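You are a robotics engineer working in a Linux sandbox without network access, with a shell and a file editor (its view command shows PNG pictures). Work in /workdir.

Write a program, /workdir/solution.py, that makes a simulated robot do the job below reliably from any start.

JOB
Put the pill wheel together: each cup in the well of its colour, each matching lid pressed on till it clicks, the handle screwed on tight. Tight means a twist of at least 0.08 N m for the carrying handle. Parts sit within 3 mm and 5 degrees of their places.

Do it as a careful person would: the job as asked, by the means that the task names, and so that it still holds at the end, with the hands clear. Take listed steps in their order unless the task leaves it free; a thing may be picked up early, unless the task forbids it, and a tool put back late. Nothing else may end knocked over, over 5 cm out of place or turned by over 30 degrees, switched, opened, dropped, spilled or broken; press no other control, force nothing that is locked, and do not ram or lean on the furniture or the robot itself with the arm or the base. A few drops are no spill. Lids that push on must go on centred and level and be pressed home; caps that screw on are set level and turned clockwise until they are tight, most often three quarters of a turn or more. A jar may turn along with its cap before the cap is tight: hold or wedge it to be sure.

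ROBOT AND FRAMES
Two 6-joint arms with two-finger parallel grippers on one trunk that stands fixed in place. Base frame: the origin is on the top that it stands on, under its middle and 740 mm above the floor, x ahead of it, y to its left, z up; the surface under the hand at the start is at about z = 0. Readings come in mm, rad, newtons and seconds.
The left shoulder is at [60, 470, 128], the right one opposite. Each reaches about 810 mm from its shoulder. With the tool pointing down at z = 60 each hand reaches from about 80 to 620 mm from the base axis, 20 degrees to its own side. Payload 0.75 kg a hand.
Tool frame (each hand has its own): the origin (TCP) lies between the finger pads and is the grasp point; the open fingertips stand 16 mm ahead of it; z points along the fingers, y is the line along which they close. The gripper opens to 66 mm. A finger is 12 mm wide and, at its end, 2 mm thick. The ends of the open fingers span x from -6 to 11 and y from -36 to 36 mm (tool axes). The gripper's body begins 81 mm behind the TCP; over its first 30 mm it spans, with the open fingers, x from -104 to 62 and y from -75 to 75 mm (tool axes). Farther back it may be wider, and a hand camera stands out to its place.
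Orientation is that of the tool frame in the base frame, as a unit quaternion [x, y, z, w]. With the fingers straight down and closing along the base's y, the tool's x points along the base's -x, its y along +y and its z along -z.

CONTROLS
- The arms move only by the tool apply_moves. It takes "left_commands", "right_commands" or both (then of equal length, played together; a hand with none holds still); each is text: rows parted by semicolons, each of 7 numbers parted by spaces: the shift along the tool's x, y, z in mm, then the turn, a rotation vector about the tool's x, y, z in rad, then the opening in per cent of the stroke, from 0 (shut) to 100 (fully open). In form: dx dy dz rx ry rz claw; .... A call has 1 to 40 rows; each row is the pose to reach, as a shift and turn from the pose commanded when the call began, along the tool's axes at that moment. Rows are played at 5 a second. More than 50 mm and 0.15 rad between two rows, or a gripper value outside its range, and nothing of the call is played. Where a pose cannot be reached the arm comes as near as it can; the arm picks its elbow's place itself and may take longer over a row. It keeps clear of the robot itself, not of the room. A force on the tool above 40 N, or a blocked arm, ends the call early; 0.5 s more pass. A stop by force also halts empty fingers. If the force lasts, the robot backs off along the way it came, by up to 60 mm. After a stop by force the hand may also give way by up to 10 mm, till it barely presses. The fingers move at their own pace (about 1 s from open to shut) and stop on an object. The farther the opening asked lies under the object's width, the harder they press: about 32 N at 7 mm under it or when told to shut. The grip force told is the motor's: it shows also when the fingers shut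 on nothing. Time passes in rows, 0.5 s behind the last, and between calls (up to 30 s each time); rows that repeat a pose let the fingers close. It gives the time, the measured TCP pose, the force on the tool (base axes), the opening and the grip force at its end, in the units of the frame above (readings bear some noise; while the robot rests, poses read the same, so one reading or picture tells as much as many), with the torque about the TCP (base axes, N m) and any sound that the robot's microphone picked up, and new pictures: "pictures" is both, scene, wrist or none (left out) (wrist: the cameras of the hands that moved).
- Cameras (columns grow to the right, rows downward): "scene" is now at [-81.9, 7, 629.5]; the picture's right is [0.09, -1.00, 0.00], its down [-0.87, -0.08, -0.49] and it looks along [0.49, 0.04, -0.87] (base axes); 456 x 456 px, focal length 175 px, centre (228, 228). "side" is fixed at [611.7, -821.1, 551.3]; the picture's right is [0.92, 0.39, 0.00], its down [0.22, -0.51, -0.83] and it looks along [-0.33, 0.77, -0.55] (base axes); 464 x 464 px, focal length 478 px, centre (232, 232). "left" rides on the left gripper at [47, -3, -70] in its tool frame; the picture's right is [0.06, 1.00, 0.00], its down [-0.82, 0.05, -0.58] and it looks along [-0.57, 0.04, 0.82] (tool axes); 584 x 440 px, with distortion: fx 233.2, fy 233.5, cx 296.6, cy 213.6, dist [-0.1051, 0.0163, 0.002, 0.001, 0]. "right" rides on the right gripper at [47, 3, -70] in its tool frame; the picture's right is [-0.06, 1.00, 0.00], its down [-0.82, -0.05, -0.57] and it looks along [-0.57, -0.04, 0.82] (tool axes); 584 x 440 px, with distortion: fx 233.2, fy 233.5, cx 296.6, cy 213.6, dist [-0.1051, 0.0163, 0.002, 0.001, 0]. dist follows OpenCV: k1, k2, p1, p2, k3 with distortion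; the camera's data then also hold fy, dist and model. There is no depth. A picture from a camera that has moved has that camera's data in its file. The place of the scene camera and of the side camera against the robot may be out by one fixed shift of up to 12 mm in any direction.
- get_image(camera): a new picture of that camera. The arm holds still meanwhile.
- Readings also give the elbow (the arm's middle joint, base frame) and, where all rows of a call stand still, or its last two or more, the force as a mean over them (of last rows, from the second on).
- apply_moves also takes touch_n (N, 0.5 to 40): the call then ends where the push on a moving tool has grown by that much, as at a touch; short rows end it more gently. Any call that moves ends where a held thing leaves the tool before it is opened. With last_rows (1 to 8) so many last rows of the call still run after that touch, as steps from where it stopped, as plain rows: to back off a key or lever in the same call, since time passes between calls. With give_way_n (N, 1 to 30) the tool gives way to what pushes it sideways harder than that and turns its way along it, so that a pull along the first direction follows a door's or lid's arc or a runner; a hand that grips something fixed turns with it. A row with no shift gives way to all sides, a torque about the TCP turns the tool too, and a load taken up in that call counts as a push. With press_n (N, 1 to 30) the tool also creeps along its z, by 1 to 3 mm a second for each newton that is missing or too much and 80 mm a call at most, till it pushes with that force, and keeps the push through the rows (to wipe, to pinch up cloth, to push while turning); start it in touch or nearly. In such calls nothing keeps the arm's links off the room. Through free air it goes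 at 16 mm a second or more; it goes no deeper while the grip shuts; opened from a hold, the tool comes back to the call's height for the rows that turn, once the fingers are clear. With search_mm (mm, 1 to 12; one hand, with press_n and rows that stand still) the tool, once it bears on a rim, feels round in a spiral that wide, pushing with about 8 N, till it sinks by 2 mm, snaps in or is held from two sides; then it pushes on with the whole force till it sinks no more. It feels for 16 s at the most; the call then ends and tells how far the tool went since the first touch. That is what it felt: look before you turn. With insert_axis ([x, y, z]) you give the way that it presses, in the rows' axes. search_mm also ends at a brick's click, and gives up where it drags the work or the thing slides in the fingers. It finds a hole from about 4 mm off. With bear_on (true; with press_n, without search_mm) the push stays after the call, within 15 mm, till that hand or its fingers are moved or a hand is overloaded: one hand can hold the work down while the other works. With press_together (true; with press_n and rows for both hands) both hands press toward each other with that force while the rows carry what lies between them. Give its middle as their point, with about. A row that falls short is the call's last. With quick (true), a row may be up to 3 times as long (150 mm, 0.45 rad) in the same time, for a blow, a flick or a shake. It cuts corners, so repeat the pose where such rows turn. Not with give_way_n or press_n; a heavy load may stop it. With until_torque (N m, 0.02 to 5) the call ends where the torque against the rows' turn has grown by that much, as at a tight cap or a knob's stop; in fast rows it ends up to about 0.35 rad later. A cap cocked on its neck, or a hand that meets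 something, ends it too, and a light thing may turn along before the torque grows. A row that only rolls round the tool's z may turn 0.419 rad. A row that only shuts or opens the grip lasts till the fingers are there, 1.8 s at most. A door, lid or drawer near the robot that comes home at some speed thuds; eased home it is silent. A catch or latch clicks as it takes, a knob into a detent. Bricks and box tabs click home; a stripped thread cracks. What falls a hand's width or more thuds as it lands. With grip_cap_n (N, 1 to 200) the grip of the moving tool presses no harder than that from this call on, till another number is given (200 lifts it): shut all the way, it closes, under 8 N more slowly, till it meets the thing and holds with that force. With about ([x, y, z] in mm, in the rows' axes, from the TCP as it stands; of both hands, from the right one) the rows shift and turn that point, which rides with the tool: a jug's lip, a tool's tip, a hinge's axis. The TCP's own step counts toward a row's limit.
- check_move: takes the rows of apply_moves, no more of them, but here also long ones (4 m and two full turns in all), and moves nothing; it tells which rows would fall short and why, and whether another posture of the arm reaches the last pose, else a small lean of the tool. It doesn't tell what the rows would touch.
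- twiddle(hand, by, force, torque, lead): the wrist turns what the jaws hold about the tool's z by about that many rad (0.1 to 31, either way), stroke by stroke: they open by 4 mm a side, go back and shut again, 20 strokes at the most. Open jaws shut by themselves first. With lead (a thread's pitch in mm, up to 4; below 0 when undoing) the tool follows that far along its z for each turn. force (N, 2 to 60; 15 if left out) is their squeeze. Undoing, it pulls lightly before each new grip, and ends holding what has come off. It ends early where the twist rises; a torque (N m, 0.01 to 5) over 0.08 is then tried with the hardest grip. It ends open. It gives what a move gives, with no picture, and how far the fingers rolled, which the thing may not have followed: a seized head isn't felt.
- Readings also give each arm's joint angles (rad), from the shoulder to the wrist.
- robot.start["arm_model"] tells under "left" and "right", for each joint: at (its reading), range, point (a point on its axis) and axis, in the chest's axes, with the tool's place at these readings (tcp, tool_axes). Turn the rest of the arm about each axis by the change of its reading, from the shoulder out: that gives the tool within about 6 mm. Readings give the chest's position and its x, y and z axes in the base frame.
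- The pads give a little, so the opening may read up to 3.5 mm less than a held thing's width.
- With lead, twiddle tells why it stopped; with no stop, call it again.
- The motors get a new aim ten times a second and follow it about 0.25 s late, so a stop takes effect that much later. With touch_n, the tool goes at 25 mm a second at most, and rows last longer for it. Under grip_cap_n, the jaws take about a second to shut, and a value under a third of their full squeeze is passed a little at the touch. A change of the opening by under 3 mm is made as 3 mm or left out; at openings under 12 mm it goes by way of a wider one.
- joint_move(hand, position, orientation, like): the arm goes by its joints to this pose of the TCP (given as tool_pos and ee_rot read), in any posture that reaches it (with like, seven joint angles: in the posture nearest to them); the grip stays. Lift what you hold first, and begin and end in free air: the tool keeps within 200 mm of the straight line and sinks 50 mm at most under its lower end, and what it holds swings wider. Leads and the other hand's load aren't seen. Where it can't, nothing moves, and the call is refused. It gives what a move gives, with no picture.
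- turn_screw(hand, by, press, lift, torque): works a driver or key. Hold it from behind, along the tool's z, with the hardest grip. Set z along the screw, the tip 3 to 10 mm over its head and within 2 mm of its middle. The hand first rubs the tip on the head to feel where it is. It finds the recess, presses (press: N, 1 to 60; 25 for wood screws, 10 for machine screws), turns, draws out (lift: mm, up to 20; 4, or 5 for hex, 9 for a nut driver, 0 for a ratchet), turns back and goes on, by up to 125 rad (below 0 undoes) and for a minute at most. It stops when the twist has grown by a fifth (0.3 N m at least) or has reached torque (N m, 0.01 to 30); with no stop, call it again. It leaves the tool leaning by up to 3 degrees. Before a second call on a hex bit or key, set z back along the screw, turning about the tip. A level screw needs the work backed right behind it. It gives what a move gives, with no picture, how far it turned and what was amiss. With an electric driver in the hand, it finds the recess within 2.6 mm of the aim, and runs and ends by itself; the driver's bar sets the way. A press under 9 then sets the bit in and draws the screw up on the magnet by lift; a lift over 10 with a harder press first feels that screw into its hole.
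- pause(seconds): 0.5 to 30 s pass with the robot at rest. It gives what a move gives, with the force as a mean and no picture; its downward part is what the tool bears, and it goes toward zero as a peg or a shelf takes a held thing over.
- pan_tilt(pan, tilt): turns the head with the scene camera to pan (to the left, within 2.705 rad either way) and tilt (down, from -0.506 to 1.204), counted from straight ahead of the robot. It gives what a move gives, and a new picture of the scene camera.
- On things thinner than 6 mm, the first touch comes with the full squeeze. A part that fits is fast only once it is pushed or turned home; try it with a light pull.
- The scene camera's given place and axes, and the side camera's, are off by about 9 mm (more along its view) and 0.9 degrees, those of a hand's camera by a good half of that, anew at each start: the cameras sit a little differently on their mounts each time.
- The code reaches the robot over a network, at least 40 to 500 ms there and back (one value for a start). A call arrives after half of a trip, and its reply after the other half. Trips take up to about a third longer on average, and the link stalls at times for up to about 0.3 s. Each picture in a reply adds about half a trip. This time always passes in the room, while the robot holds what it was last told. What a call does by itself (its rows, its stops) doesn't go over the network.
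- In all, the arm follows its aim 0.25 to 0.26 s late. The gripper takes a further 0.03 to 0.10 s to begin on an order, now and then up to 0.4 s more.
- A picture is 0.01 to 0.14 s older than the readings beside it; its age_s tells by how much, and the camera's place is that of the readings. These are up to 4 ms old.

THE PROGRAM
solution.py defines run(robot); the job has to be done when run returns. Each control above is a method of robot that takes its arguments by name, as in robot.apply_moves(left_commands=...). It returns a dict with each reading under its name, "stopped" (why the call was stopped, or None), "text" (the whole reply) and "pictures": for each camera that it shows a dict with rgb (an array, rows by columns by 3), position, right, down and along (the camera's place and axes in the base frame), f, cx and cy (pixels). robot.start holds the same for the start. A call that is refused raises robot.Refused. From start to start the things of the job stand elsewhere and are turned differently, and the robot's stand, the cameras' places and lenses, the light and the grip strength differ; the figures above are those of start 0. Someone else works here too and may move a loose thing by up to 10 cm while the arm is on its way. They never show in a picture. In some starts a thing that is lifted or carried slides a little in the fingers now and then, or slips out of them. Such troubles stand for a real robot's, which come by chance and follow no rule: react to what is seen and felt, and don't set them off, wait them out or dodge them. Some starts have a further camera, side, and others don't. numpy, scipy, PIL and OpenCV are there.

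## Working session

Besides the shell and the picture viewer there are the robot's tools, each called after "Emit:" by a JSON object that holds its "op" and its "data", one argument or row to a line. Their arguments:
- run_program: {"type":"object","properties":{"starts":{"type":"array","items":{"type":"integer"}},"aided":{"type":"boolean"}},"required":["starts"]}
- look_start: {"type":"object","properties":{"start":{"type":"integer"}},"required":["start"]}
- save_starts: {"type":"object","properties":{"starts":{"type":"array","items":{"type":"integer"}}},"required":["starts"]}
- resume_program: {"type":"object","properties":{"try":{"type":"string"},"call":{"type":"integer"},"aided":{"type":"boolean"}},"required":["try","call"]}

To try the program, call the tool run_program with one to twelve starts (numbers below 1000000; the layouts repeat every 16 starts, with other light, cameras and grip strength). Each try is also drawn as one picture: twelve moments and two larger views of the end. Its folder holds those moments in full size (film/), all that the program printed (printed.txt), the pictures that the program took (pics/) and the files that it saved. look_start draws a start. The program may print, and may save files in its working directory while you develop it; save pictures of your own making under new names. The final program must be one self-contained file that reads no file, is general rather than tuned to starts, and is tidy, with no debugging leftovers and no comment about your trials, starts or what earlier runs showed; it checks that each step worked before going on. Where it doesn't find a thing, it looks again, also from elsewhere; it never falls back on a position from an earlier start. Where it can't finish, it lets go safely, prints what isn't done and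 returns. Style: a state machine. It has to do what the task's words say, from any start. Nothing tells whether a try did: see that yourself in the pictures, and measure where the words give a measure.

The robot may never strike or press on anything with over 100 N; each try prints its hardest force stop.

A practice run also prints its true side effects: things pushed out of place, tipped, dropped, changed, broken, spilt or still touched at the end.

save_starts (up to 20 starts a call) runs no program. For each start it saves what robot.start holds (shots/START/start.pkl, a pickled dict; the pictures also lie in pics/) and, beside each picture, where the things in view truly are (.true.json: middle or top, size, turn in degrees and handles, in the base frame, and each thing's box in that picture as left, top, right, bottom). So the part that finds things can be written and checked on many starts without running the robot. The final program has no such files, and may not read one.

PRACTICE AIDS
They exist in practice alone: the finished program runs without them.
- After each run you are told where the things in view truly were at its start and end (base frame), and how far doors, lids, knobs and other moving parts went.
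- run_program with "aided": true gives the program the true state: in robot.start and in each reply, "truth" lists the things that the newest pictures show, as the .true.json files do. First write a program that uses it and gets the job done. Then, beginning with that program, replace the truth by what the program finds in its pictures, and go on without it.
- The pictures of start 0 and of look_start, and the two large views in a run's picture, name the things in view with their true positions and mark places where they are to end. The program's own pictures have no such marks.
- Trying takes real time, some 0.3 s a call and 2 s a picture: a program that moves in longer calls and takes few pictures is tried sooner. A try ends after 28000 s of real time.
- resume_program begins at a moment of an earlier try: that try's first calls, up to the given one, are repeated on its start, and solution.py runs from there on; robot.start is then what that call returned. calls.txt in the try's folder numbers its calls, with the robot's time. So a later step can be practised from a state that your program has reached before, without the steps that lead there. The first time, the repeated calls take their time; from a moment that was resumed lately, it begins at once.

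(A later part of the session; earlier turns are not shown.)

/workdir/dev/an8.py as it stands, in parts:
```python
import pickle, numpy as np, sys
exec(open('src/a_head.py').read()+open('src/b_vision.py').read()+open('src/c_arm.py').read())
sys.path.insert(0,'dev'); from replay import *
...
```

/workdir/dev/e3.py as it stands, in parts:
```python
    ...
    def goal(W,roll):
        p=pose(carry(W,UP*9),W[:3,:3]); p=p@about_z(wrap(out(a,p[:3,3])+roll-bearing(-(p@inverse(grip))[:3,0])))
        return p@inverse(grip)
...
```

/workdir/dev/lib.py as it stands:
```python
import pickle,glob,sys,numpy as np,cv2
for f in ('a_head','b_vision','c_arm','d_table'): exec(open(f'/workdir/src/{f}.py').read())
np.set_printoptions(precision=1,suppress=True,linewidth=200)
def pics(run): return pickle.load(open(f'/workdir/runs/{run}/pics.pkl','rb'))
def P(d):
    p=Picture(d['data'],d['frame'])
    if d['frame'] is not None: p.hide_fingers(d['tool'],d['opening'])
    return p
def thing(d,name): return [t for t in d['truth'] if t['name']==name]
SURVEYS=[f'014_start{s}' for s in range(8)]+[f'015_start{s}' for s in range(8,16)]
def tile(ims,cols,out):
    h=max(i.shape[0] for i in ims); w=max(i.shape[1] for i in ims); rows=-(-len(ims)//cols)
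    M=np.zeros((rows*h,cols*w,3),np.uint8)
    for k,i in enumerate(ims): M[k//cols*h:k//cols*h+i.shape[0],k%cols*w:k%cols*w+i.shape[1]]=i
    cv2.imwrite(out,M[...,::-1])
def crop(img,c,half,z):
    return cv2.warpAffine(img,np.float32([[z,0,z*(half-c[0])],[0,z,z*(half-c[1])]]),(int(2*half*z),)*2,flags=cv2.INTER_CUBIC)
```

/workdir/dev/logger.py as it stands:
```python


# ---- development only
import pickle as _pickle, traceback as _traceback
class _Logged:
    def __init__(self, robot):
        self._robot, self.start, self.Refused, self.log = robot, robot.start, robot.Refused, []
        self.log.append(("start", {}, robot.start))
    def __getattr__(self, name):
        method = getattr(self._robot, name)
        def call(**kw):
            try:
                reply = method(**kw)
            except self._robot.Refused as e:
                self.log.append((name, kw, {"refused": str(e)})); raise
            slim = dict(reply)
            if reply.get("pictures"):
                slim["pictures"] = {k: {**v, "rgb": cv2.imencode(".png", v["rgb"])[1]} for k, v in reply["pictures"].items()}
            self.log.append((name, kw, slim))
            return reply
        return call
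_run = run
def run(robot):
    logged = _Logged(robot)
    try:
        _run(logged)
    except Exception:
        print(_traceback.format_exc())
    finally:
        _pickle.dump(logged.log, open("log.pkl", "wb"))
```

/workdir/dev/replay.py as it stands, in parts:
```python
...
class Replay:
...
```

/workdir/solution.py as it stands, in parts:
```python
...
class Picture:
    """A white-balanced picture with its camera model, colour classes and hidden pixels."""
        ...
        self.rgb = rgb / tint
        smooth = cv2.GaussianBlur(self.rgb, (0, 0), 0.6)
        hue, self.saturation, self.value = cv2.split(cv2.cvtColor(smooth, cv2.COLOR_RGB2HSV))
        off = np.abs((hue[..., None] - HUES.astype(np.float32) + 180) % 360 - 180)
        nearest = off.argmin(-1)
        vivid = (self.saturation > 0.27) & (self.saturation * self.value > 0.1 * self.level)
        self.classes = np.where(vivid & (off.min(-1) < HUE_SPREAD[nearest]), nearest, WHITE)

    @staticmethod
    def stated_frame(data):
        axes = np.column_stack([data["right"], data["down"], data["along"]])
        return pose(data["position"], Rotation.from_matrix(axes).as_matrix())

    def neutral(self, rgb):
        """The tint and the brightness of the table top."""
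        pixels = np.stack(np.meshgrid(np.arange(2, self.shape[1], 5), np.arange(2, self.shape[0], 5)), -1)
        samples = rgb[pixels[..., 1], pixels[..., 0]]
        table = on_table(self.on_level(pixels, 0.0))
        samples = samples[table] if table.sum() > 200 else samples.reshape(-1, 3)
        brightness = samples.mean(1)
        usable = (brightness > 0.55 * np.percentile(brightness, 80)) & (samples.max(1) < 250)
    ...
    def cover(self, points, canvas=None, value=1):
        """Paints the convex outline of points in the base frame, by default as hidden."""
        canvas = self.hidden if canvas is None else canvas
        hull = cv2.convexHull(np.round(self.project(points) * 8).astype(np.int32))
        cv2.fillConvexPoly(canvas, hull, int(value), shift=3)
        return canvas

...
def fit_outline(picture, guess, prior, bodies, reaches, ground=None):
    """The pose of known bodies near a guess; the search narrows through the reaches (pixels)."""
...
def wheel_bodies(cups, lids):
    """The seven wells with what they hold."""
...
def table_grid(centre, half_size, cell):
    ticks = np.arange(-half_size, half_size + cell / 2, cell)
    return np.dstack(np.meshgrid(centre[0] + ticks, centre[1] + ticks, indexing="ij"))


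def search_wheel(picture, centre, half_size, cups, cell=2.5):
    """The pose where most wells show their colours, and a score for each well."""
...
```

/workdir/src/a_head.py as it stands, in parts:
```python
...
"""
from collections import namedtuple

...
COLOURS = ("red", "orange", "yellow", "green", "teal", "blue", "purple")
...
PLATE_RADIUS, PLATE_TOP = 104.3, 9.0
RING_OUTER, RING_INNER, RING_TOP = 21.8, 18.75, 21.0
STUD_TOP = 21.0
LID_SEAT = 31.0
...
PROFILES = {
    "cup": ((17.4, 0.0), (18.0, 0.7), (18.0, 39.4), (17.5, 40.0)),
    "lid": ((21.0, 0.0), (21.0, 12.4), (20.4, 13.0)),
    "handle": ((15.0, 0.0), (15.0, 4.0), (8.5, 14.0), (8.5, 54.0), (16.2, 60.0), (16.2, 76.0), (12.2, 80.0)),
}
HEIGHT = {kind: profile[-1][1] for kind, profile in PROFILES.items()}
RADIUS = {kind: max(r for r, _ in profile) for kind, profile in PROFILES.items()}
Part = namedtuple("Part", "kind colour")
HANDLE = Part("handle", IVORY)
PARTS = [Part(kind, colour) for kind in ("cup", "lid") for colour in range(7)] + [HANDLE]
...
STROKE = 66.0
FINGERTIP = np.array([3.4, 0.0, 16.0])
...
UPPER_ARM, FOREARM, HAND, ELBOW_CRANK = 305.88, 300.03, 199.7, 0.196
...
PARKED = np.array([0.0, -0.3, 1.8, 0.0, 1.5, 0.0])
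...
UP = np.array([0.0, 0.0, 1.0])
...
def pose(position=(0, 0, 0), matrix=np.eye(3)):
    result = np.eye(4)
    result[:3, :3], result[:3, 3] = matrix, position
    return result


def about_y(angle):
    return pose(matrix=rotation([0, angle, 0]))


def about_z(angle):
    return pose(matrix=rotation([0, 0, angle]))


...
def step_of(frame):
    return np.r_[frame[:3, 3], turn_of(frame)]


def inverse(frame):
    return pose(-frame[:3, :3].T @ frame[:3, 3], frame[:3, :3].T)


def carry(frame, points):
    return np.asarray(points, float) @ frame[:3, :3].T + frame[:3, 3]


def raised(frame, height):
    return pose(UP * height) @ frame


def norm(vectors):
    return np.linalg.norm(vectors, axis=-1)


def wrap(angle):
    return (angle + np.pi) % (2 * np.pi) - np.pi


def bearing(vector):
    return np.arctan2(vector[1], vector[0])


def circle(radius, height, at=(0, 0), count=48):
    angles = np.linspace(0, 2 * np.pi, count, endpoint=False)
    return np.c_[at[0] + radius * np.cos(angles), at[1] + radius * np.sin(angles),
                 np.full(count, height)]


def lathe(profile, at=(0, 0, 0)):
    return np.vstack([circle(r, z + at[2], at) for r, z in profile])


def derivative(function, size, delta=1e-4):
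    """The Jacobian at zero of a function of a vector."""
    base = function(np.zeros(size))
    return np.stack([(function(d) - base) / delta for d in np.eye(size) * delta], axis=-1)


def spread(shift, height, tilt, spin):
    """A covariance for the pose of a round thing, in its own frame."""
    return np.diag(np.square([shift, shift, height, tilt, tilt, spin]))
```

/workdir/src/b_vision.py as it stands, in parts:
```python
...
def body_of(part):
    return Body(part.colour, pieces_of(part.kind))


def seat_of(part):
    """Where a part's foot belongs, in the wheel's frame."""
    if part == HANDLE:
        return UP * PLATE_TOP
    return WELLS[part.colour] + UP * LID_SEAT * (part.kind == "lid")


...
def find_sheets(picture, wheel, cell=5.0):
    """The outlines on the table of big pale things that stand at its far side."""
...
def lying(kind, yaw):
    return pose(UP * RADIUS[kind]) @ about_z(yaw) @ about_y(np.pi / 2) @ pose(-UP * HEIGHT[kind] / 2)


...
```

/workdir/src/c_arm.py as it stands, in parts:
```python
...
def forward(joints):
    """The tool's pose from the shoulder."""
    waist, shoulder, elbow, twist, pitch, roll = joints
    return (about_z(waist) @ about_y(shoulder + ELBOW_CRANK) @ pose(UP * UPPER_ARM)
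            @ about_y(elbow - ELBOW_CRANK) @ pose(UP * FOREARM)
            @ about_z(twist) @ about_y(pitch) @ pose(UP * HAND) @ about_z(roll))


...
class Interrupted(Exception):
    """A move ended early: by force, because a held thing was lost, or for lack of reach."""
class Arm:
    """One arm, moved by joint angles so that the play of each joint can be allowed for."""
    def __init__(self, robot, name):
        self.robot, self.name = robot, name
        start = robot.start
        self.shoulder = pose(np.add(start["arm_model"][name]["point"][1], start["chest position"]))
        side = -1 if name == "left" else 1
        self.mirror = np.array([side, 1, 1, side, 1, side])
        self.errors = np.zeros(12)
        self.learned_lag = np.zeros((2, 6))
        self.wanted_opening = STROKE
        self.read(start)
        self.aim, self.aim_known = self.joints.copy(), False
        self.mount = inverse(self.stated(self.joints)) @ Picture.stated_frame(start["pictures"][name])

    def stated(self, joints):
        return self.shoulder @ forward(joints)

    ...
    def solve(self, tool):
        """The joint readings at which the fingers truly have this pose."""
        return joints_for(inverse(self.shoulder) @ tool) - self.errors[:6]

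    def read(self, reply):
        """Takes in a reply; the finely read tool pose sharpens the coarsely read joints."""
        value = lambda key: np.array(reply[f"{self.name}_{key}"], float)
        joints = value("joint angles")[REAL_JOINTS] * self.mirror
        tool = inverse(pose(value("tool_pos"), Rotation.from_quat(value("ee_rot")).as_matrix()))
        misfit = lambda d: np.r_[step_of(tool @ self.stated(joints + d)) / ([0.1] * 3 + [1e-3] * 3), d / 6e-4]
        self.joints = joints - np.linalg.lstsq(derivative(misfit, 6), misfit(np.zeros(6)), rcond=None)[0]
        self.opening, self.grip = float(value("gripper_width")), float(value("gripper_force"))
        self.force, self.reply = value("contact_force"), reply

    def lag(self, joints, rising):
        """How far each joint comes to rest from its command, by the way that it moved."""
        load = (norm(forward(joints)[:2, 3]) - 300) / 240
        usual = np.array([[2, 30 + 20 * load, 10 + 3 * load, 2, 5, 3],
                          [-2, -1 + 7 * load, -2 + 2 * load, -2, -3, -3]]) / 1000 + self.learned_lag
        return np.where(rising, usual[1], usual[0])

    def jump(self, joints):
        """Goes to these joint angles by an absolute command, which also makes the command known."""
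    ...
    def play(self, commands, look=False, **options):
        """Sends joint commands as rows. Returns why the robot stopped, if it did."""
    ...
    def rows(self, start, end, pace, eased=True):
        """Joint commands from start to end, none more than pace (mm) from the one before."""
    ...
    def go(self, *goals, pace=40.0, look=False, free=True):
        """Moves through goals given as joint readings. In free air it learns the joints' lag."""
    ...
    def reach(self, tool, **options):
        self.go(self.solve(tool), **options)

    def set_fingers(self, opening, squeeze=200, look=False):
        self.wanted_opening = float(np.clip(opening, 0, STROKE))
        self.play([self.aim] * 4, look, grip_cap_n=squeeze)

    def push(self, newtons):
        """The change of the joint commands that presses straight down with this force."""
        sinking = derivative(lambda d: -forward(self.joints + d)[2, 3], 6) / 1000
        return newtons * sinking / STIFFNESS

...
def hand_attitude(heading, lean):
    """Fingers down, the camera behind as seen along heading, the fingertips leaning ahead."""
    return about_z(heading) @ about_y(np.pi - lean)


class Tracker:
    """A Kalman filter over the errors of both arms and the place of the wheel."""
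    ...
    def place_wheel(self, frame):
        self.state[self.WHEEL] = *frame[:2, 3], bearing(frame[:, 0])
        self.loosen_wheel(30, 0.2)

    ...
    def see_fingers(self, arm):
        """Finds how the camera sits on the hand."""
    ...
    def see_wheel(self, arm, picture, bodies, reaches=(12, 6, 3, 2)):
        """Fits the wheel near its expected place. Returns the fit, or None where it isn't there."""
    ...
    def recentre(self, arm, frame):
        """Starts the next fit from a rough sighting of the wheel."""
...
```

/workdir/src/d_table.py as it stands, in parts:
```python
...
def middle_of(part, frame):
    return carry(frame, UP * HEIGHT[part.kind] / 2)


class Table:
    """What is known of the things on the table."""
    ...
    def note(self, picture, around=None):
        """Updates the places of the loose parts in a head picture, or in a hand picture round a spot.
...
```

```bash
cd /workdir && python3 - <<'E'
c=open('src/c_arm.py').read()
c=c.replace('''        self.force, self.reply = value("contact_force"), reply
''','''        self.force, self.torque, self.reply = value("contact_force"), value("torque"), reply
        self.clicked |= "snap" in str(reply.get("heard"))
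''')
c=c.replace('''        self.wanted_opening = STROKE
''','''        self.wanted_opening, self.clicked = STROKE, False
''')
c=c.replace('''        self.opening, self.grip = float(value("gripper_width")), float(value("gripper_force"))
''','''        self.opening = float(value("gripper_width"))
''')
c=c.replace('''    def set_fingers(self''','''    def follow(self, tools, newtons, **options):
        """Passes through close-set poses while pressing down. Returns why it stopped, if it did."""
        commands, at, lead = [], self.joints, self.aim - self.joints
        for joints in map(self.solve, tools):
            lead = np.clip(lead + 5 * (joints - at), -self.lag(joints, False), -self.lag(joints, True))
            commands += self.rows(commands[-1] if commands else self.aim,
                                  joints + lead + self.push(newtons, joints), 30.0, eased=False)
            at = joints
        return self.play(commands, **options)

    def set_fingers(self''')
c=c.replace('''    def push(self, newtons):
        """The change of the joint commands that presses straight down with this force."""
        sinking = derivative(lambda d: -forward(self.joints + d)[2, 3], 6) / 1000
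''','''    @staticmethod
    def push(newtons, joints):
        """The change of the joint commands that presses straight down with this force."""
        sinking = derivative(lambda d: -forward(joints + d)[2, 3], 6) / 1000
''')
open('src/c_arm.py','w').write(c)
E
cat > src/e_plan.py <<'E'

# ---------------------------------------------------------------- planning

Move = namedtuple("Move", "cost arm grip spin spot")  # the spot is None for a move into the wheel
Stroke = namedtuple("Stroke", "cost arm tool angle")

GRASP_HEIGHT = {"cup": 27.0, "lid": 8.0, "handle": 68.0}
CARRY_HEIGHT = 70.0
WIDE = 58.0
UPRIGHT_LEANS = (0.0, 0.15, 0.3, 0.42, 0.54, 0.65, -0.15, -0.3)
RIGHTING_LEANS = np.array([0.87, 1.05, 1.25, -0.7, -0.85, -1.0])
FULL_TURN = np.linspace(0, 2 * np.pi, 24, endpoint=False)


def hand_points(opening):
    """Points on the fingers, the gripper's body, the camera and the wrist, in the tool frame."""
    sections = ((16, -2, 9, 3), (4, -7, 11, 8), (-10, -12, 14, 14), (-22, -16, 16, 20), (-46, -25, 29, 23))
    fingers = [(x, side * (opening / 2 + y), z) for z, low, high, thick in sections
               for x in (low, high) for y in (0, thick) for side in (-1, 1)]
    body = [(x, y, z) for x in np.linspace(-104, 62, 7) for y in np.linspace(-75, 75, 7) for z in (-81, -111)]
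    camera = [(x, y, -62) for x in (35, 62) for y in (-15, 15)]
    return np.vstack([fingers, body, camera, circle(55, -150, count=8), circle(55, -210, count=8)])


def clearance(points, obstacles):
    gaps = np.hypot(points[:, :1] - obstacles[:, 0], points[:, 1:2] - obstacles[:, 1]) - obstacles[:, 2]
    return np.maximum(gaps, points[:, 2:] - obstacles[:, 3]).min()


def grip_of(kind, lean):
    """A part's pose in the tool frame, where the fingers lean by this much against its axis."""
    on_roll_axis = kind == "handle" and lean == 0
    pad = (FINGERTIP - 4 * UP) * [not on_roll_axis, 1, 1]
    return inverse(pose(UP * GRASP_HEIGHT[kind]) @ hand_attitude(0, lean) @ pose(-pad))


def hover(tool, height):
    """A pose this much higher than the tool's, and drawn back a little along the fingers."""
    back = tool @ pose(-35 * UP)
    return raised(back, height - (back - tool)[2, 3])


def turned_about(axis, angle, tool):
    return pose(axis[:3, 3]) @ about_z(angle) @ pose(-axis[:3, 3]) @ tool


def strain(arm, tool, least_bend):
    """How awkward a pose is for an arm; infinite where it can't be held well."""
    waist, shoulder, elbow, twist, pitch, roll = arm.solve(tool)
    bend = elbow - ELBOW_CRANK
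    if not (least_bend < bend < 2.7 and 0.3 < pitch < 2.1 and -1.7 < shoulder < 1.15
            and abs(twist) < 2.0 and max(abs(waist), abs(roll)) < 2.9):
        return np.inf
    return (max(1 - bend, 0) / 0.2) ** 2 + (max(0.7 - pitch, 0) / 0.2) ** 2 + (twist / 0.6) ** 2 + (roll / 2.5) ** 2


class Planner:
    """Chooses the arm, the grip and the hand's poses for the next move of one part."""

    def __init__(self, arms, table, part, failures):
        self.arms, self.table, self.part, self.failures = arms, table, part, failures
        self.obstacles = table.obstacles(but=part)
        self.hands = {opening: hand_points(opening) for opening in (WIDE, 2 * RADIUS[part.kind] + 12)}

    def cost(self, arm, tool, rise, wide=False):
        """Of working at a pose that is approached from this high above."""
        total = strain(arm, tool, 0.66)
        if total == np.inf or max(strain(arm, high, 0.47) for high in (raised(tool, rise), hover(tool, rise))) == np.inf:
            return np.inf
        hand = self.hands[WIDE if wide else 2 * RADIUS[self.part.kind] + 12]
        points = carry(tool, hand)
        gap = min(clearance(np.vstack([points, carry(hover(tool, rise), hand)]), self.obstacles),
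                  points[hand[:, 2] < -50, 2].min())
        if gap < 1 or points[:, 2].min() < 0.8:
            return np.inf
        again = sum(other is arm and norm(step_of(inverse(failed) @ tool) / ([30] * 3 + [0.3] * 3)) < 1
                    for other, failed in self.failures)
        return total + (max(14 - gap, 0) / 3) ** 2 + (tool[2, 1] / 0.1) ** 2 + 3 * again

    def cheapest(self, arm, tools, rise, wide=False, travel=0.0):
        """The cost and the index of the best among some poses."""
        costs = [self.cost(arm, tool, rise, wide) + travel * min(norm(arm.solve(tool) - arm.joints), 3)
                 for tool in tools]
        return min(costs), int(np.argmin(costs))

    def placing(self, arm, grip, spot, travel=0.0):
        """The cost and the tool's pose for putting the held part on a spot or into the wheel."""
        if spot is None and self.part == HANDLE:
            stroke = self.stroke(arm, grip, CARRY_HEIGHT - PLATE_TOP)
            return stroke.cost, stroke.tool
        frame = self.table.seat(self.part) if spot is None else spot
        middle = pose(middle_of(self.part, frame))
        tools = [turned_about(middle, yaw, frame @ inverse(grip)) for yaw in FULL_TURN]
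        cost, index = self.cheapest(arm, tools, CARRY_HEIGHT - frame[2, 3] * (spot is None), travel=travel)
        return cost, tools[index]

    def stroke(self, arm, grip, rise):
        """The longest clockwise turn that an arm can give the handle on its stud."""
        seat = self.table.seat(HANDLE)[:3, 3]
        step = 0.2
        headings = bearing(seat - arm.shoulder[:3, 3]) + np.arange(2.8, -2.9, -step)
        tools = [pose(seat) @ about_z(heading) @ inverse(grip) for heading in headings]
        costs = np.array([self.cost(arm, tool, rise) for tool in tools] + [np.inf])
        lengths = [np.argmax(costs[first:] > 15) for first in range(len(tools))]
        first = int(np.argmax(lengths))
        angle = step * (lengths[first] - 1)
        if angle < 0.7:
            return Stroke(np.inf, arm, None, 0.0)
        return Stroke(costs[first:first + lengths[first]].mean() + 20 / angle, arm, tools[first], angle)

    def best_stroke(self):
        strokes = [self.stroke(arm, grip_of("handle", lean), 35) for arm in self.arms for lean in UPRIGHT_LEANS[:6]]
        return min(strokes, key=lambda stroke: stroke.cost + 1.5 * min(norm(stroke.arm.joints - PARKED), 1) * -1)

    def spots(self, arm, near, count=8):
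        """Free places on the table that suit this arm and the one that is to finish the part."""
        seat = self.table.seat(self.part)[:3, 3]
        finisher = min(self.arms, key=lambda other: norm(other.shoulder[:3, 3] - seat) - 40 * (other is arm))
        grid = table_grid((290, 0), 450, 30.0).reshape(-1, 2)
        grid = grid[(grid[:, 0] > 70) & (grid[:, 0] < 540)]
        x, y, radius, height = self.obstacles.T
        free = (np.hypot(grid[:, :1] - x, grid[:, 1:] - y) - radius - 0.25 * (height.clip(60, 260) - 60)).min(1)
        costs = (np.maximum(80 - free, 0) / 15) ** 2 + norm(grid - near[:2]) / 150
        for user in (arm, finisher):
            distance = norm(grid - user.shoulder[:2, 3])
            costs += (np.maximum(distance - 440, 0) / 70) ** 2 + (np.maximum(330 - distance, 0) / 40) ** 2
        costs[free < HEIGHT[self.part.kind] / 2 + 32] = np.inf
        while count and costs.min() < np.inf:
            place = grid[costs.argmin()]
            yield costs.min(), np.r_[place, 0]
            costs[norm(grid - place) < 50] = np.inf
            count -= 1

    def best_spot(self, arm, grip, near, rests):
        """The cost and the part's pose for laying it down in one of these attitudes."""
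        options = [(cost + self.placing(arm, grip, pose(place) @ rest)[0], pose(place) @ rest)
                   for cost, place in self.spots(arm, near) for rest in rests]
        return min(options, key=lambda option: option[0], default=(np.inf, None))

    def move(self, frame):
        """The best move for the part: into the wheel if it can be, else a step toward that."""
        kind, upright = self.part.kind, [np.eye(4)]
        on_side = [lying(kind, 0) @ about_z(spin) for spin in (0, np.pi)]
        if frame[2, 2] > 0.7:
            stages = (UPRIGHT_LEANS, 0.0, None), (UPRIGHT_LEANS, 0.0, upright)
        elif frame[2, 2] > -0.7:
            stages = (RIGHTING_LEANS, 0.9, upright), (np.pi / 2 + np.array([0, -0.3, 0.3]), 1.6, on_side)
        else:
            stages = ((np.pi - RIGHTING_LEANS, 2.3, on_side),)
        best = Move(np.inf, None, None, None, None)
        for detour, (leans, natural, rests) in zip((0, 25), stages):
            for lean in leans:
                for arm in self.arms:
                    grip = grip_of(kind, lean)
                    tools = [frame @ about_z(spin) @ inverse(grip) for spin in FULL_TURN]
                    cost, index = self.cheapest(arm, tools, CARRY_HEIGHT, wide=True, travel=1.5)
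                    cost += detour + ((abs(wrap(lean)) - natural) / 0.35) ** 2
                    if cost < best.cost:
                        more, spot = ((self.placing(arm, grip, None)[0], None) if rests is None
                                      else self.best_spot(arm, grip, frame[:3, 3], rests))
                        if cost + more < best.cost:
                            best = Move(cost + more, arm, grip, FULL_TURN[index], spot)
            if best.cost < 30:
                break
        return best if best.arm else None


def route(arm, goal, obstacles, points):
    """Joint waypoints to a goal, with a detour where the straight way comes too near something."""
    def gap(joints):
        body = carry(arm.stated(joints + arm.errors[:6]), points)
        return min(clearance(body, obstacles), body[:, 2].min())

    def narrowest(way):
        legs = zip([arm.joints] + way, way)
        return min(gap(joints) for start, end in legs for joints in np.linspace(start, end, 14))

    def drawn_in(joints, share):
        return joints + share * (PARKED - joints) * [0, 1, 1, 1, 1, 0]

    start, middle = arm.joints, (arm.joints + goal) / 2
    ways = [[goal], [drawn_in(middle, 0.2), goal], [drawn_in(middle, 0.45), goal],
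            [np.r_[start[:5], goal[5]], goal], [np.r_[goal[:5], start[5]], goal]]
    ways += [[drawn_in(start, share), drawn_in(goal, share), goal] for share in (0.25, 0.5, 1.0)]
    enough, gaps = min(gap(start) - 2, gap(goal) - 2, 14), []
    for way in ways:
        gaps.append(narrowest(way))
        if gaps[-1] >= enough:
            break
    return ways[int(np.argmax(gaps))]
E
cat > src/f_job.py <<'E'

# ---------------------------------------------------------------- the job

SQUEEZE = {"cup": 20, "lid": 200, "handle": 200}
ENTRY = {"cup": RING_TOP - PLATE_TOP, "lid": HEIGHT["cup"] - LID_SEAT, "handle": STUD_TOP - PLATE_TOP}
SEATED = {"cup": 3.5, "lid": 4.0, "handle": 7.5}  # how far above home a part may rest once it is in
TIGHT = 0.25  # N m as read, which leaves the needed 0.08 beyond the joints' friction
MOST_TRIES = 10


def name_of(part):
    return "handle" if part == HANDLE else f"{COLOURS[part.colour]} {part.kind}"


def resting_prior(frame):
    """How uncertain the pose of a part is that rests on something level."""
    turn = np.kron(np.eye(2), frame[:3, :3])
    prior = turn.T @ spread(5, 2.5, 0.01, 0.15) @ turn
    prior[5], prior[:, 5], prior[5, 5] = 0, 0, 1e-8
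    return prior


class Job:
    """The state machine. Each state does one step, checks it and returns the next state."""

    def __init__(self, robot):
        self.robot = robot
        self.arms = [Arm(robot, name) for name in ("left", "right")]
        self.tracker = Tracker(self.arms)
        self.table = Table(self.tracker)
        self.head_shift = None
        self.tries, self.failures = Counter(), []
        self.part = self.move = self.arm = self.grip = self.goal = None
        self.held, self.threaded, self.turned, self.snug = False, False, 0.0, False

    # -- helpers

    def planner(self):
        return Planner(self.arms, self.table, self.part, self.failures)

    def travel(self, arm, joints, look=False):
        """Takes an arm, with what it holds, through free air."""
        if not arm.aim_known:
            arm.jump(arm.joints)
        points = hand_points(max(arm.opening, arm.wanted_opening))
        holding = self.held and arm is self.arm
        if holding:
            points = np.vstack([points, carry(self.grip, lathe(PROFILES[self.part.kind])[::6])])
        arm.go(*route(arm, joints, self.table.obstacles(), points), look=look)

    def park(self, but=None):
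        for arm in self.arms:
            if arm is not but and norm(arm.joints - PARKED) > 0.15:
                self.travel(arm, PARKED)

    def take_arm(self, arm):
        self.park(but=arm)
        self.arm = arm

    def head_picture(self, pan=0.0, tilt=1.05):
        picture = Picture(self.robot.pan_tilt(pan=pan, tilt=tilt)["pictures"]["scene"])
        if self.head_shift is not None:
            picture.frame = pose(self.head_shift) @ picture.frame
        return picture

    def spot_wheel(self):
        """Finds the wheel with the head camera. Returns the picture and the wheel's pose."""
        self.park()
        for pan, tilt in ((0.0, 1.05), (0.3, 0.9), (-0.3, 0.9)):
            picture = self.head_picture(pan, tilt)
            wheel, scores = search_wheel(picture, (300, 0), 300, self.table.fitted)
            if np.median(scores) > 0.15:
                return picture, wheel
        raise Interrupted("the wheel is not in sight")

    def sight_wheel(self, arm, picture):
        """The wheel's pose as a hand camera sees it, or None."""
        fitted = self.table.fitted
        if self.threaded:
            picture.cover(carry(self.table.seat(HANDLE), lathe([(r + 3, z) for r, z in PROFILES["handle"]])))
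        fit = self.tracker.see_wheel(arm, picture, wheel_bodies(fitted))
        if fit is None:
            wheel, scores = search_wheel(picture, self.tracker.wheel()[:2, 3], 120, fitted)
            if np.sum(scores > 0.3) >= 3:
                self.tracker.recentre(arm, wheel)
                fit = self.tracker.see_wheel(arm, picture, wheel_bodies(fitted), (20, 12, 6, 3, 2))
        return fit and fit.frame

    def view_wheel(self, arm, height, roll):
        """Takes a hand camera to where it sees the whole wheel, and looks."""
        centre = self.tracker.wheel()[:3, 3]
        way = centre - arm.shoulder[:3, 3]
        views = [pose(centre + UP * height) @ about_z(bearing(way)) @ pose([-back, 0, 0]) @ about_y(-0.25)
                 @ about_z(roll + turn) @ hand_attitude(0, 0) @ pose([-25, 0, 0])
                 for back in max(0.0, norm(way[:2]) - 560) + np.array([0, 25, 50]) for turn in (0, 0.4, -0.4)]
        obstacles, hand = self.table.obstacles(), hand_points(STROKE)
        usable = (view for view in views
                  if strain(arm, view, 0.47) < np.inf and clearance(carry(view, hand), obstacles) > 25)
        view = next(usable, None)
        if view is None:
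            return None
        self.travel(arm, arm.solve(view), look=True)
        return self.sight_wheel(arm, arm.picture())

    def measure_loose(self):
        """Refines the pose of the part under the hand. Returns whether it is there."""
        part, picture = self.part, self.arm.picture()
        guess = self.table.loose[part]
        fit = fit_outline(picture, guess, resting_prior(guess), [body_of(part)], (14, 8, 4, 2, 2))
        if fit.support < 0.55 or fit.count < 20:
            return False
        self.table.loose[part] = fit.frame
        return True

    def measure_held(self, picture):
        """Finds how the part sits in the fingers, and hides it in the picture."""
        arm, part = self.arm, self.part
        if abs(arm.opening - 2 * RADIUS[part.kind] + 1.5) > 4:
            raise Interrupted("the fingers have lost the part")
        pivot = pose(UP * GRASP_HEIGHT[part.kind])
        lever = np.eye(6)
        lever[0, 4], lever[1, 3] = -pivot[2, 3], pivot[2, 3]
        prior = lever @ spread(2.5, 2.5, 0.08, 1e-4) @ lever.T
        fit = fit_outline(picture, arm.tool() @ self.grip, prior, [body_of(part)], (4, 2, 2))
        if fit.support < 0.7:
            wider = fit_outline(picture, arm.tool() @ self.grip, 4 * prior, [body_of(part)], (24, 14, 8, 4, 2, 2))
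            fit = wider if wider.count > 1.25 * fit.count + 5 else fit
        if fit.support > 0.35 and fit.count >= 20:
            self.grip = inverse(arm.tool()) @ fit.frame
        picture.cover(carry(arm.tool() @ self.grip, lathe(PROFILES[part.kind])))

    def aim_at_seat(self):
        """Looks at the held part and the wheel, and sets the goal anew. Returns how far it shifted."""
        picture = self.arm.picture()
        self.measure_held(picture)
        wheel = self.sight_wheel(self.arm, picture)
        if wheel is None:
            return None
        seat = self.table.seat(self.part, wheel)
        spin = bearing((inverse(seat) @ self.goal @ self.grip)[:, 0])
        before, self.goal = self.goal, seat @ about_z(spin) @ inverse(self.grip)
        return norm((self.goal - before)[:3, 3])

    def off_goal(self):
        """From where the held part's foot is to be, to where it is."""
        return ((self.arm.tool() - self.goal) @ self.grip)[:3, 3]

    def lower(self, heights):
        """Lowers the held part step by step until it rests on something."""
        for height in heights:
            self.arm.reach(raised(self.goal, height), pace=4, free=False)
            if self.off_goal()[2] > height + 2.5:
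                break

    def let_go(self, rise, look=False):
        """Opens the fingers and takes the hand up and away."""
        arm = self.arm
        arm.set_fingers(2 * RADIUS[self.part.kind] + 12)
        self.held, tool = False, arm.tool()
        arm.go(arm.solve(raised(tool, 30)), arm.solve(hover(tool, rise)), pace=20, look=look)

    def failed(self, state):
        """Remembers where the hand was when a step failed, so that the next try differs."""
        self.failures.append((self.arm, self.goal))
        return state

    # -- getting to know the table

    def prepare(self):
        for arm in self.arms:
            seen = self.tracker.see_fingers(arm)
            arm.jump(PARKED)
            if not seen:
                self.tracker.see_fingers(arm)
        return self.calibrate

    def calibrate(self):
        picture, wheel = self.spot_wheel()
        self.tracker.place_wheel(wheel)
        self.table.sheets = find_sheets(picture, wheel)
        for arm in self.arms:
            self.take_arm(arm)
            views = ((130, 0.0), (90, 1.6), (100, -1.2))
            if sum(self.view_wheel(arm, *view) is not None for view in views) < 2:
                raise Interrupted("the hand cameras don't find the wheel")
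        picture, wheel = self.spot_wheel()
        shift = (self.tracker.wheel() - wheel)[:3, 3]
        if norm(shift) > 55:
            raise Interrupted("the wheel has been moved")
        self.head_shift = shift
        return self.survey

    def survey(self):
        picture, wheel = self.spot_wheel()
        moved = step_of(inverse(self.tracker.wheel()) @ wheel)
        if norm(moved[:2]) > 15 or abs(moved[5]) > 0.2:
            self.tracker.place_wheel(wheel)
        self.table.sheets = find_sheets(picture, wheel) or self.table.sheets
        self.table.note(picture)
        return self.choose

    def choose(self):
        fitted = self.table.fitted
        for part in PARTS:
            ready = part.kind != "lid" or Part("cup", part.colour) in fitted
            if ready and part not in fitted and self.tries[part] < MOST_TRIES:
                self.part = part
                self.tries[part] += 1
                if part == HANDLE and self.threaded:
                    return self.regrip
                return self.approach if part in self.table.loose else self.search
        return self.finish

    def search(self):
        """Looks for a missing part from elsewhere."""
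        self.park()
        for pan, tilt in ((0.0, 1.2), (0.6, 0.95), (-0.6, 0.95)):
            if self.part in self.table.note(self.head_picture(pan, tilt)):
                return self.approach
        self.tries[self.part] += 3
        return self.survey

    # -- taking a part

    def plan_move(self):
        frame = self.table.loose[self.part]
        self.move = self.planner().move(frame)
        if self.move:
            self.goal = frame @ about_z(self.move.spin) @ inverse(self.move.grip)
        return self.move

    def approach(self):
        part, table = self.part, self.table
        for _ in range(3):
            if not self.plan_move():
                self.tries[part] += 3
                return self.survey
            arm = self.move.arm
            near = norm(step_of(inverse(hover(self.goal, 63)) @ arm.tool()) / ([40] * 3 + [0.6] * 3)) < 1
            if near and _:
                return self.grasp
            self.take_arm(arm)
            arm.wanted_opening = WIDE
            self.travel(arm, arm.solve(hover(self.goal, 63)), look=True)
            expected = middle_of(part, table.loose[part])
            if part not in table.note(arm.picture(), expected) and not self.measure_loose():
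                table.mirages.append((part, expected))
                del table.loose[part]
                return self.survey
        return self.choose

    def grasp(self):
        arm, part, move = self.arm, self.part, self.move
        frame = self.table.loose[part]
        top = carry(frame, lathe(PROFILES[part.kind]))[:, 2].max()
        above = top + 12 - carry(self.goal, FINGERTIP)[2]
        self.travel(arm, arm.solve(raised(self.goal, max(above, 45))))
        for height, pace in ((above, 15), (0, 8), (0, 4)):
            arm.reach(raised(self.goal, height), pace=pace, look=True, free=height > 0)
            if not self.measure_loose():
                return self.failed(self.back_off)
            self.goal = self.table.loose[part] @ about_z(move.spin) @ inverse(move.grip)
            if height == 0 and (np.abs((inverse(self.goal) @ arm.tool())[:3, 3]) < [2, 4, 2]).all():
                break
        arm.set_fingers(0, SQUEEZE[part.kind], look=True)
        if abs(arm.opening - 2 * RADIUS[part.kind] + 1.5) > 4:
            return self.failed(self.back_off)
        grip = inverse(arm.tool()) @ self.table.loose.pop(part)
        self.grip = pose([0, -carry(grip, UP * GRASP_HEIGHT[part.kind])[1], 0]) @ grip
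        self.held = True
        self.measure_held(arm.picture())
        return self.lift

    def lift(self):
        arm = self.arm
        arm.reach(raised(arm.tool(), CARRY_HEIGHT), pace=25, look=True)
        self.measure_held(arm.picture())
        return self.deliver if self.move.spot is None else self.set_down

    def back_off(self):
        """Opens the hand where it is and takes it up, clear of everything."""
        arm = self.arm
        arm.set_fingers(max(arm.opening, 2 * RADIUS[self.part.kind] + 12))
        self.held, tool = False, arm.tool()
        arm.reach(hover(tool, max(85 - tool[2, 3], 35)) if tool[2, 3] < 150 else tool, pace=15, free=False)
        return self.survey

    # -- putting it down

    def set_down(self):
        """Stands the part on the table, for the other hand or for a better grip."""
        arm, part, spot = self.arm, self.part, self.move.spot
        cost, self.goal = self.planner().placing(arm, self.grip, spot, travel=1.0)
        if cost == np.inf:
            return self.put_aside
        self.travel(arm, arm.solve(hover(self.goal, CARRY_HEIGHT)), look=True)
        picture, frame = arm.picture(), self.goal @ self.grip
        self.measure_held(picture)
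        self.table.note(picture, spot[:3, 3])
        self.table.loose.pop(part, None)
        if clearance(carry(frame, lathe(PROFILES[part.kind])), self.table.obstacles()) < 15:
            return self.put_aside
        self.goal = frame @ inverse(self.grip)
        arm.go(arm.solve(raised(self.goal, 45)), arm.solve(raised(self.goal, 10)), pace=12)
        self.lower((4, 1, -2, -5))
        self.table.loose[part] = frame
        self.let_go(CARRY_HEIGHT)
        return self.choose

    def put_aside(self):
        """Finds a free spot for a held part that can't go where it was meant to."""
        self.tries[self.part] += 1
        upright = (self.arm.tool() @ self.grip)[2, 2] > 0.7
        rests = [np.eye(4)] if upright else [lying(self.part.kind, 0) @ about_z(spin) for spin in (0, np.pi)]
        cost, spot = self.planner().best_spot(self.arm, self.grip, self.arm.tool()[:3, 3], rests)
        if cost == np.inf or self.tries[self.part] > MOST_TRIES + 3:
            return self.back_off
        self.move = self.move._replace(spot=spot)
        return self.set_down

    def deliver(self):
        """Carries the part over its place in the wheel."""
        arm, rise = self.arm, CARRY_HEIGHT - seat_of(self.part)[2]
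        for _ in range(4):
            cost, self.goal = self.planner().placing(arm, self.grip, None, travel=1.0)
            if cost == np.inf:
                break
            self.travel(arm, arm.solve(hover(self.goal, rise)), look=True)
            shift = self.aim_at_seat()
            if shift is None:
                self.tracker.place_wheel(self.spot_wheel()[1])
            elif shift < 15:
                return self.insert
        return self.put_aside

    def insert(self):
        arm, kind = self.arm, self.part.kind
        entry, rise = ENTRY[kind], CARRY_HEIGHT - seat_of(self.part)[2]
        arm.reach(raised(self.goal, max(rise - 12, entry + 16)), pace=15)
        for _ in range(4):
            arm.reach(raised(self.goal, entry + 9), pace=10, look=True)
            shift = self.aim_at_seat()
            if shift is None or shift > 8:
                break
            for height in (entry + 6, entry + 4, entry + 3):
                arm.reach(raised(self.goal, height), pace=4)
                if norm(self.off_goal()[:2]) < 0.8:
                    break
            self.lower((entry - 3, 3, 0, -3))
            if self.off_goal()[2] < SEATED[kind]:
                return {"cup": self.release, "lid": self.press, "handle": self.screw}[kind]
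            arm.reach(raised(self.goal, entry + 16), pace=10, free=False)
        arm.reach(raised(arm.tool(), CARRY_HEIGHT - (arm.tool() @ self.grip)[2, 3]), pace=15)
        self.tries[self.part] += 1
        return self.failed(self.deliver if self.tries[self.part] % 2 else self.put_aside)

    def press(self):
        """Pushes the lid down, harder and harder, until it clicks."""
        arm = self.arm
        rest, joints, arm.clicked = arm.aim, arm.joints, False
        for newtons in np.arange(4, 40, 2.5):
            if arm.play([rest + arm.push(newtons, joints)] * 2) or arm.clicked or norm(arm.force) > 34:
                break
        arm.play(arm.rows(arm.aim, rest, 30))
        return self.release

    def release(self):
        arm, part = self.arm, self.part
        self.let_go(CARRY_HEIGHT, look=True)
        self.table.fitted.add(part)
        self.sight_wheel(arm, arm.picture())
        if part.kind == "lid" and not arm.clicked:
            print("no click", name_of(part))
        return self.choose

    # -- the handle

    def turn_handle(self, angle, step, newtons, **options):
        """Turns the held handle clockwise, pressing the wheel onto the table. Returns whether it stopped."""
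        arm = self.arm
        tool = arm.tool()
        axis = pose(carry(tool @ self.grip, UP * GRASP_HEIGHT["handle"]))
        path = [turned_about(axis, -share, tool) for share in np.arange(step, angle + step / 2, step)]
        stopped = arm.follow(path, newtons, **options)
        self.turned += np.unwrap([0.0] + [-a for a in np.arange(step, angle + step / 2, step)])[-1] * 0
        return stopped

    def room_to_turn(self):
        arm, planner = self.arm, self.planner()
        tool = arm.tool()
        axis = pose(carry(tool @ self.grip, UP * GRASP_HEIGHT["handle"]))
        angle, roll = 0.0, arm.joints[5]
        while angle < 5.6:
            ahead = turned_about(axis, -angle - 0.1, tool)
            if planner.cost(arm, ahead, 35) > 25 or arm.solve(ahead)[5] < roll - 1:
                break
            angle, roll = angle + 0.1, arm.solve(ahead)[5]
        return angle

    def screw(self):
        """One stroke, which ends early where the twist begins to rise."""
        arm = self.arm
        self.threaded = True
        angle = self.room_to_turn()
        if self.snug:
            return self.tighten
        roll = arm.joints[5] - arm.joints[0]
        stopped = self.turn_handle(angle, 0.08, 5, until_torque=0.06)
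        self.turned += arm.joints[5] - arm.joints[0] - roll
        if stopped and "torque" not in stopped:
            raise Interrupted(stopped)
        if stopped:
            return self.tighten
        return self.next_stroke

    def tighten(self):
        """Turns on in small steps until the twist is well over what is needed."""
        arm = self.arm
        self.snug = True
        room = min(self.room_to_turn(), 0.6)
        tool, start, joints = arm.tool(), arm.aim, arm.joints
        axis = pose(carry(tool @ self.grip, UP * GRASP_HEIGHT["handle"]))
        pressed = start + arm.push(8, joints)
        for angle in np.arange(0, room, 0.02):
            arm.play([pressed + arm.solve(turned_about(axis, -angle, tool)) - joints] * 2)
            if arm.torque[2] > TIGHT:
                arm.play(arm.rows(arm.aim, start + arm.joints - joints, 30))
                self.let_go(45, look=True)
                self.table.fitted.add(HANDLE)
                return self.choose
        self.snug = room < 0.6
        return self.next_stroke

    def next_stroke(self):
        arm = self.arm
        arm.go(arm.joints, free=False)
        self.let_go(35)
        if self.turned > 40:
            self.tries[HANDLE] = MOST_TRIES
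            return self.choose
        return self.regrip

    def regrip(self):
        """Takes hold of the handle on the wheel for the next stroke."""
        for _ in range(4):
            stroke = self.planner().best_stroke()
            if stroke.cost == np.inf:
                return self.survey
            arm = stroke.arm
            self.take_arm(arm)
            arm.wanted_opening = 2 * RADIUS["handle"] + 16
            expected = self.table.seat(HANDLE)
            self.travel(arm, arm.solve(hover(stroke.tool, 35)), look=True)
            wheel = self.sight_wheel(arm, arm.picture())
            if wheel is None:
                return self.survey
            shift = (self.table.seat(HANDLE, wheel) - expected)[:3, 3]
            if norm(shift) < 15:
                break
        self.goal, self.grip = raised(pose(shift) @ stroke.tool, 2), inverse(stroke.tool) @ expected
        arm.reach(raised(self.goal, 22), pace=12)
        arm.reach(self.goal, pace=6)
        arm.set_fingers(0, SQUEEZE["handle"])
        if abs(arm.opening - 2 * RADIUS["handle"] + 1.5) > 4:
            self.threaded = False
            return self.back_off
        self.held = True
        return self.screw

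    # -- trouble and the end

    def recover(self):
        """After a move that ended early."""
        self.tries["recover"] += 1
        if self.tries["recover"] > 30:
            return None
        if self.head_shift is None:
            return self.calibrate
        arm = self.arm
        if self.held and not self.threaded and abs(arm.opening - 2 * RADIUS[self.part.kind] + 1.5) < 4:
            low = (arm.tool() @ self.grip)[2, 3]
            arm.reach(raised(arm.tool(), max(CARRY_HEIGHT - low, 5)), pace=15, free=False)
            return self.failed(self.put_aside)
        return self.failed(self.back_off)

    def finish(self):
        self.park()
        return None


def run(robot):
    job = Job(robot)
    state = job.prepare
    while state:
        try:
            state = state()
        except (Interrupted, robot.Refused) as trouble:
            print(f"Interrupted in {state.__name__}: {trouble}")
            state = job.recover
    missing = [name_of(part) for part in PARTS if part not in job.table.fitted]
    print("Not done: " + ", ".join(missing) if missing else "The pill wheel is put together.")
E
sed -i 's/^from collections import namedtuple/from collections import Counter, namedtuple/' src/a_head.py
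cat > dev/build.sh <<'E'
#!/bin/bash
# usage: build.sh [driver...]   (dev build with logger)
cd /workdir; cat src/[a-z]_*.py "$@" dev/logger.py > solution.py; python3 -m py_compile solution.py && wc -l solution.py
E
sed -i "s/('a_head','b_vision','c_arm','d_table')/('a_head','b_vision','c_arm','d_table','e_plan','f_job')/" dev/lib.py
cat > dev/t5.py <<'E'
exec(open('dev/lib.py').read())
import time,json
sys.path.insert(0,'dev'); from replay import *
NAME={'cup':'pill cup','lid':'pill cup lid','handle':'carrying handle'}
for r in SURVEYS:
    D=pics(r); d=[d for d in D if d['cam']=='scene'][0]; p=P(d); job=Job(Replay(r))
    for a in job.arms: a.joints=PARKED.copy()
    W,sc=search_wheel(p,(290,0),260,set()); tw=np.array(thing(d,'pill wheel')[0]['centre'],float)
    sh=pose(np.r_[tw[:2]-W[:2,3],0]); p.frame=sh@p.frame; job.tracker.place_wheel(sh@W); tb=job.table; tb.sheets=find_sheets(p,sh@W); tb.note(p)
    out=[]; t0=time.time()
    for part in PARTS:
        job.part=part; s=''
        for k in range(4):
            m=job.plan_move()
            if not m: s+='NONE'; break
            s+='%s%d/%d'%(m.arm.name[0],round(np.degrees(np.arctan2(-m.grip[0,2],-m.grip[2,2])*-1)),m.cost)
            if m.spot is None: break
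            s+='>'; tb.loose[part]=m.spot
        out.append(s); tb.fitted.add(part); tb.loose.pop(part)
    tb.fitted.discard(HANDLE); st=job.planner().best_stroke()
    print(r[9:],' '.join(out),'stroke',st.arm.name,'%.1f lean %.2f'%(st.angle,np.arccos(-st.tool[2,2])),'%.0fs'%(time.time()-t0))
E
python3 dev/t5.py
```

```text
0 l17/3 l17/6 l17/6 l-9/2 l0/1 l0/2 l-9/1 r-17/2 r0/2 r9/2 r0/2 r-9/2 r-17/2 l-31/8 r-60/4>r0/5 stroke right 5.6 lean 0.00 3s
1 l17/3 l-9/2 l0/1 l0/1 l0/2 l0/2 l17/2 r0/1 r0/1 r0/1 r0/1 r9/3 r0/1 r0/2 r-50/3>r0/5 stroke right 5.6 lean 0.00 3s
2 l-17/3 l0/1 l9/1 l0/1 l-9/2 l9/1 l0/2 r17/4 r-31/8 l-37/8 r-31/9 r17/4 l-31/6 r-9/3 r-50/10>l-9/6 stroke left 5.6 lean 0.00 4s
3 l-17/3 l-9/2 l0/1 l0/1 l-9/1 l-17/3 l-31/11 r0/1 r9/2 r0/2 r-9/2 r-9/2 r0/1 r0/1 r57/8>r0/5 stroke right 5.6 lean 0.00 3s
4 l0/1 l-24/4 l-17/3 l-9/2 l17/3 r-17/4 l-17/2 r0/1 r0/2 r9/2 r0/1 r-9/2 r-9/2 r9/1 r-107/36>r-90/26>r57/7>r0/5 stroke right 5.6 lean 0.00 4s
5 l0/1 l0/1 l9/1 l0/1 l0/1 l0/1 l0/1 r-9/3 r-24/7 l-37/10 l-24/6 r17/3 r-9/2 r-9/2 r-72/11>l-9/6 stroke left 5.6 lean 0.00 3s
6 l0/1 l9/1 l0/1 l0/2 l-24/4 l0/1 l0/2 r-37/13 r-37/11 r17/4 r-17/3 r-9/2 l-17/3 l-24/6 r-50/11>l0/6 stroke left 5.6 lean 0.00 4s
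7 l0/2 l0/1 l9/1 l0/2 l-9/2 l0/1 l0/1 r-9/2 r17/5 l-17/4 l-24/4 r-9/2 r0/2 r0/2 r-107/37>r-72/11>l-17/7 stroke left 5.6 lean 0.00 4s
8 l0/1 l-17/3 l17/4 l17/11 l17/4 l-9/1 l0/1 r-37/12 r-37/26 r-31/8 r17/4 r17/2 r-17/3 l0/2 r-60/9>l-17/11 stroke left 2.8 lean 0.30 4s
9 l0/2 r0/2 l0/2 l-9/1 l-17/3 r-24/4 l17/3 r0/1 r0/1 r9/2 r-9/3 r0/1 r0/1 r0/2 r-50/4>r0/5 stroke right 5.6 lean 0.00 3s
10 l0/2 r-9/2 l0/1 l-9/1 l17/3 r9/3 l-9/2 r0/1 r0/1 r9/2 r0/2 r0/2 r-24/5 r9/1 r-72/12>r0/5 stroke right 5.6 lean 0.00 3s
11 l-17/3 l0/1 l0/2 l0/2 l-9/2 l-17/4 l-9/2 r-9/1 r0/1 r9/2 r0/2 r0/2 r0/2 r0/1 r57/7>r0/5 stroke right 5.6 lean 0.00 3s
12 r-9/2 l9/1 l9/2 l-9/1 l-17/2 l17/5 l-9/2 r0/3 r-9/3 l-17/4 r17/4 r-9/2 r0/1 r0/2 r-50/6>r0/6 stroke left 5.6 lean 0.00 3s
13 r0/2 l-9/2 l17/2 l17/5 r-24/5 l-37/21 r-17/4 r0/2 r0/1 r9/2 r0/1 r0/1 r0/1 r0/1 r57/26>r0/5 stroke right 5.6 lean 0.00 3s
14 l0/1 l0/1 l0/1 l-9/1 l-17/4 l-24/5 l-9/2 r0/1 r-9/2 r-24/6 r17/6 r9/2 r0/1 r0/2 r-72/13>r0/6 stroke left 5.6 lean 0.00 3s
15 l0/2 l0/1 l9/2 l0/1 l-9/2 l-17/4 l-9/1 r0/1 r-9/3 r17/4 r17/2 r0/2 r0/1 r0/2 NONE stroke right 5.6 lean 0.00 3s
```

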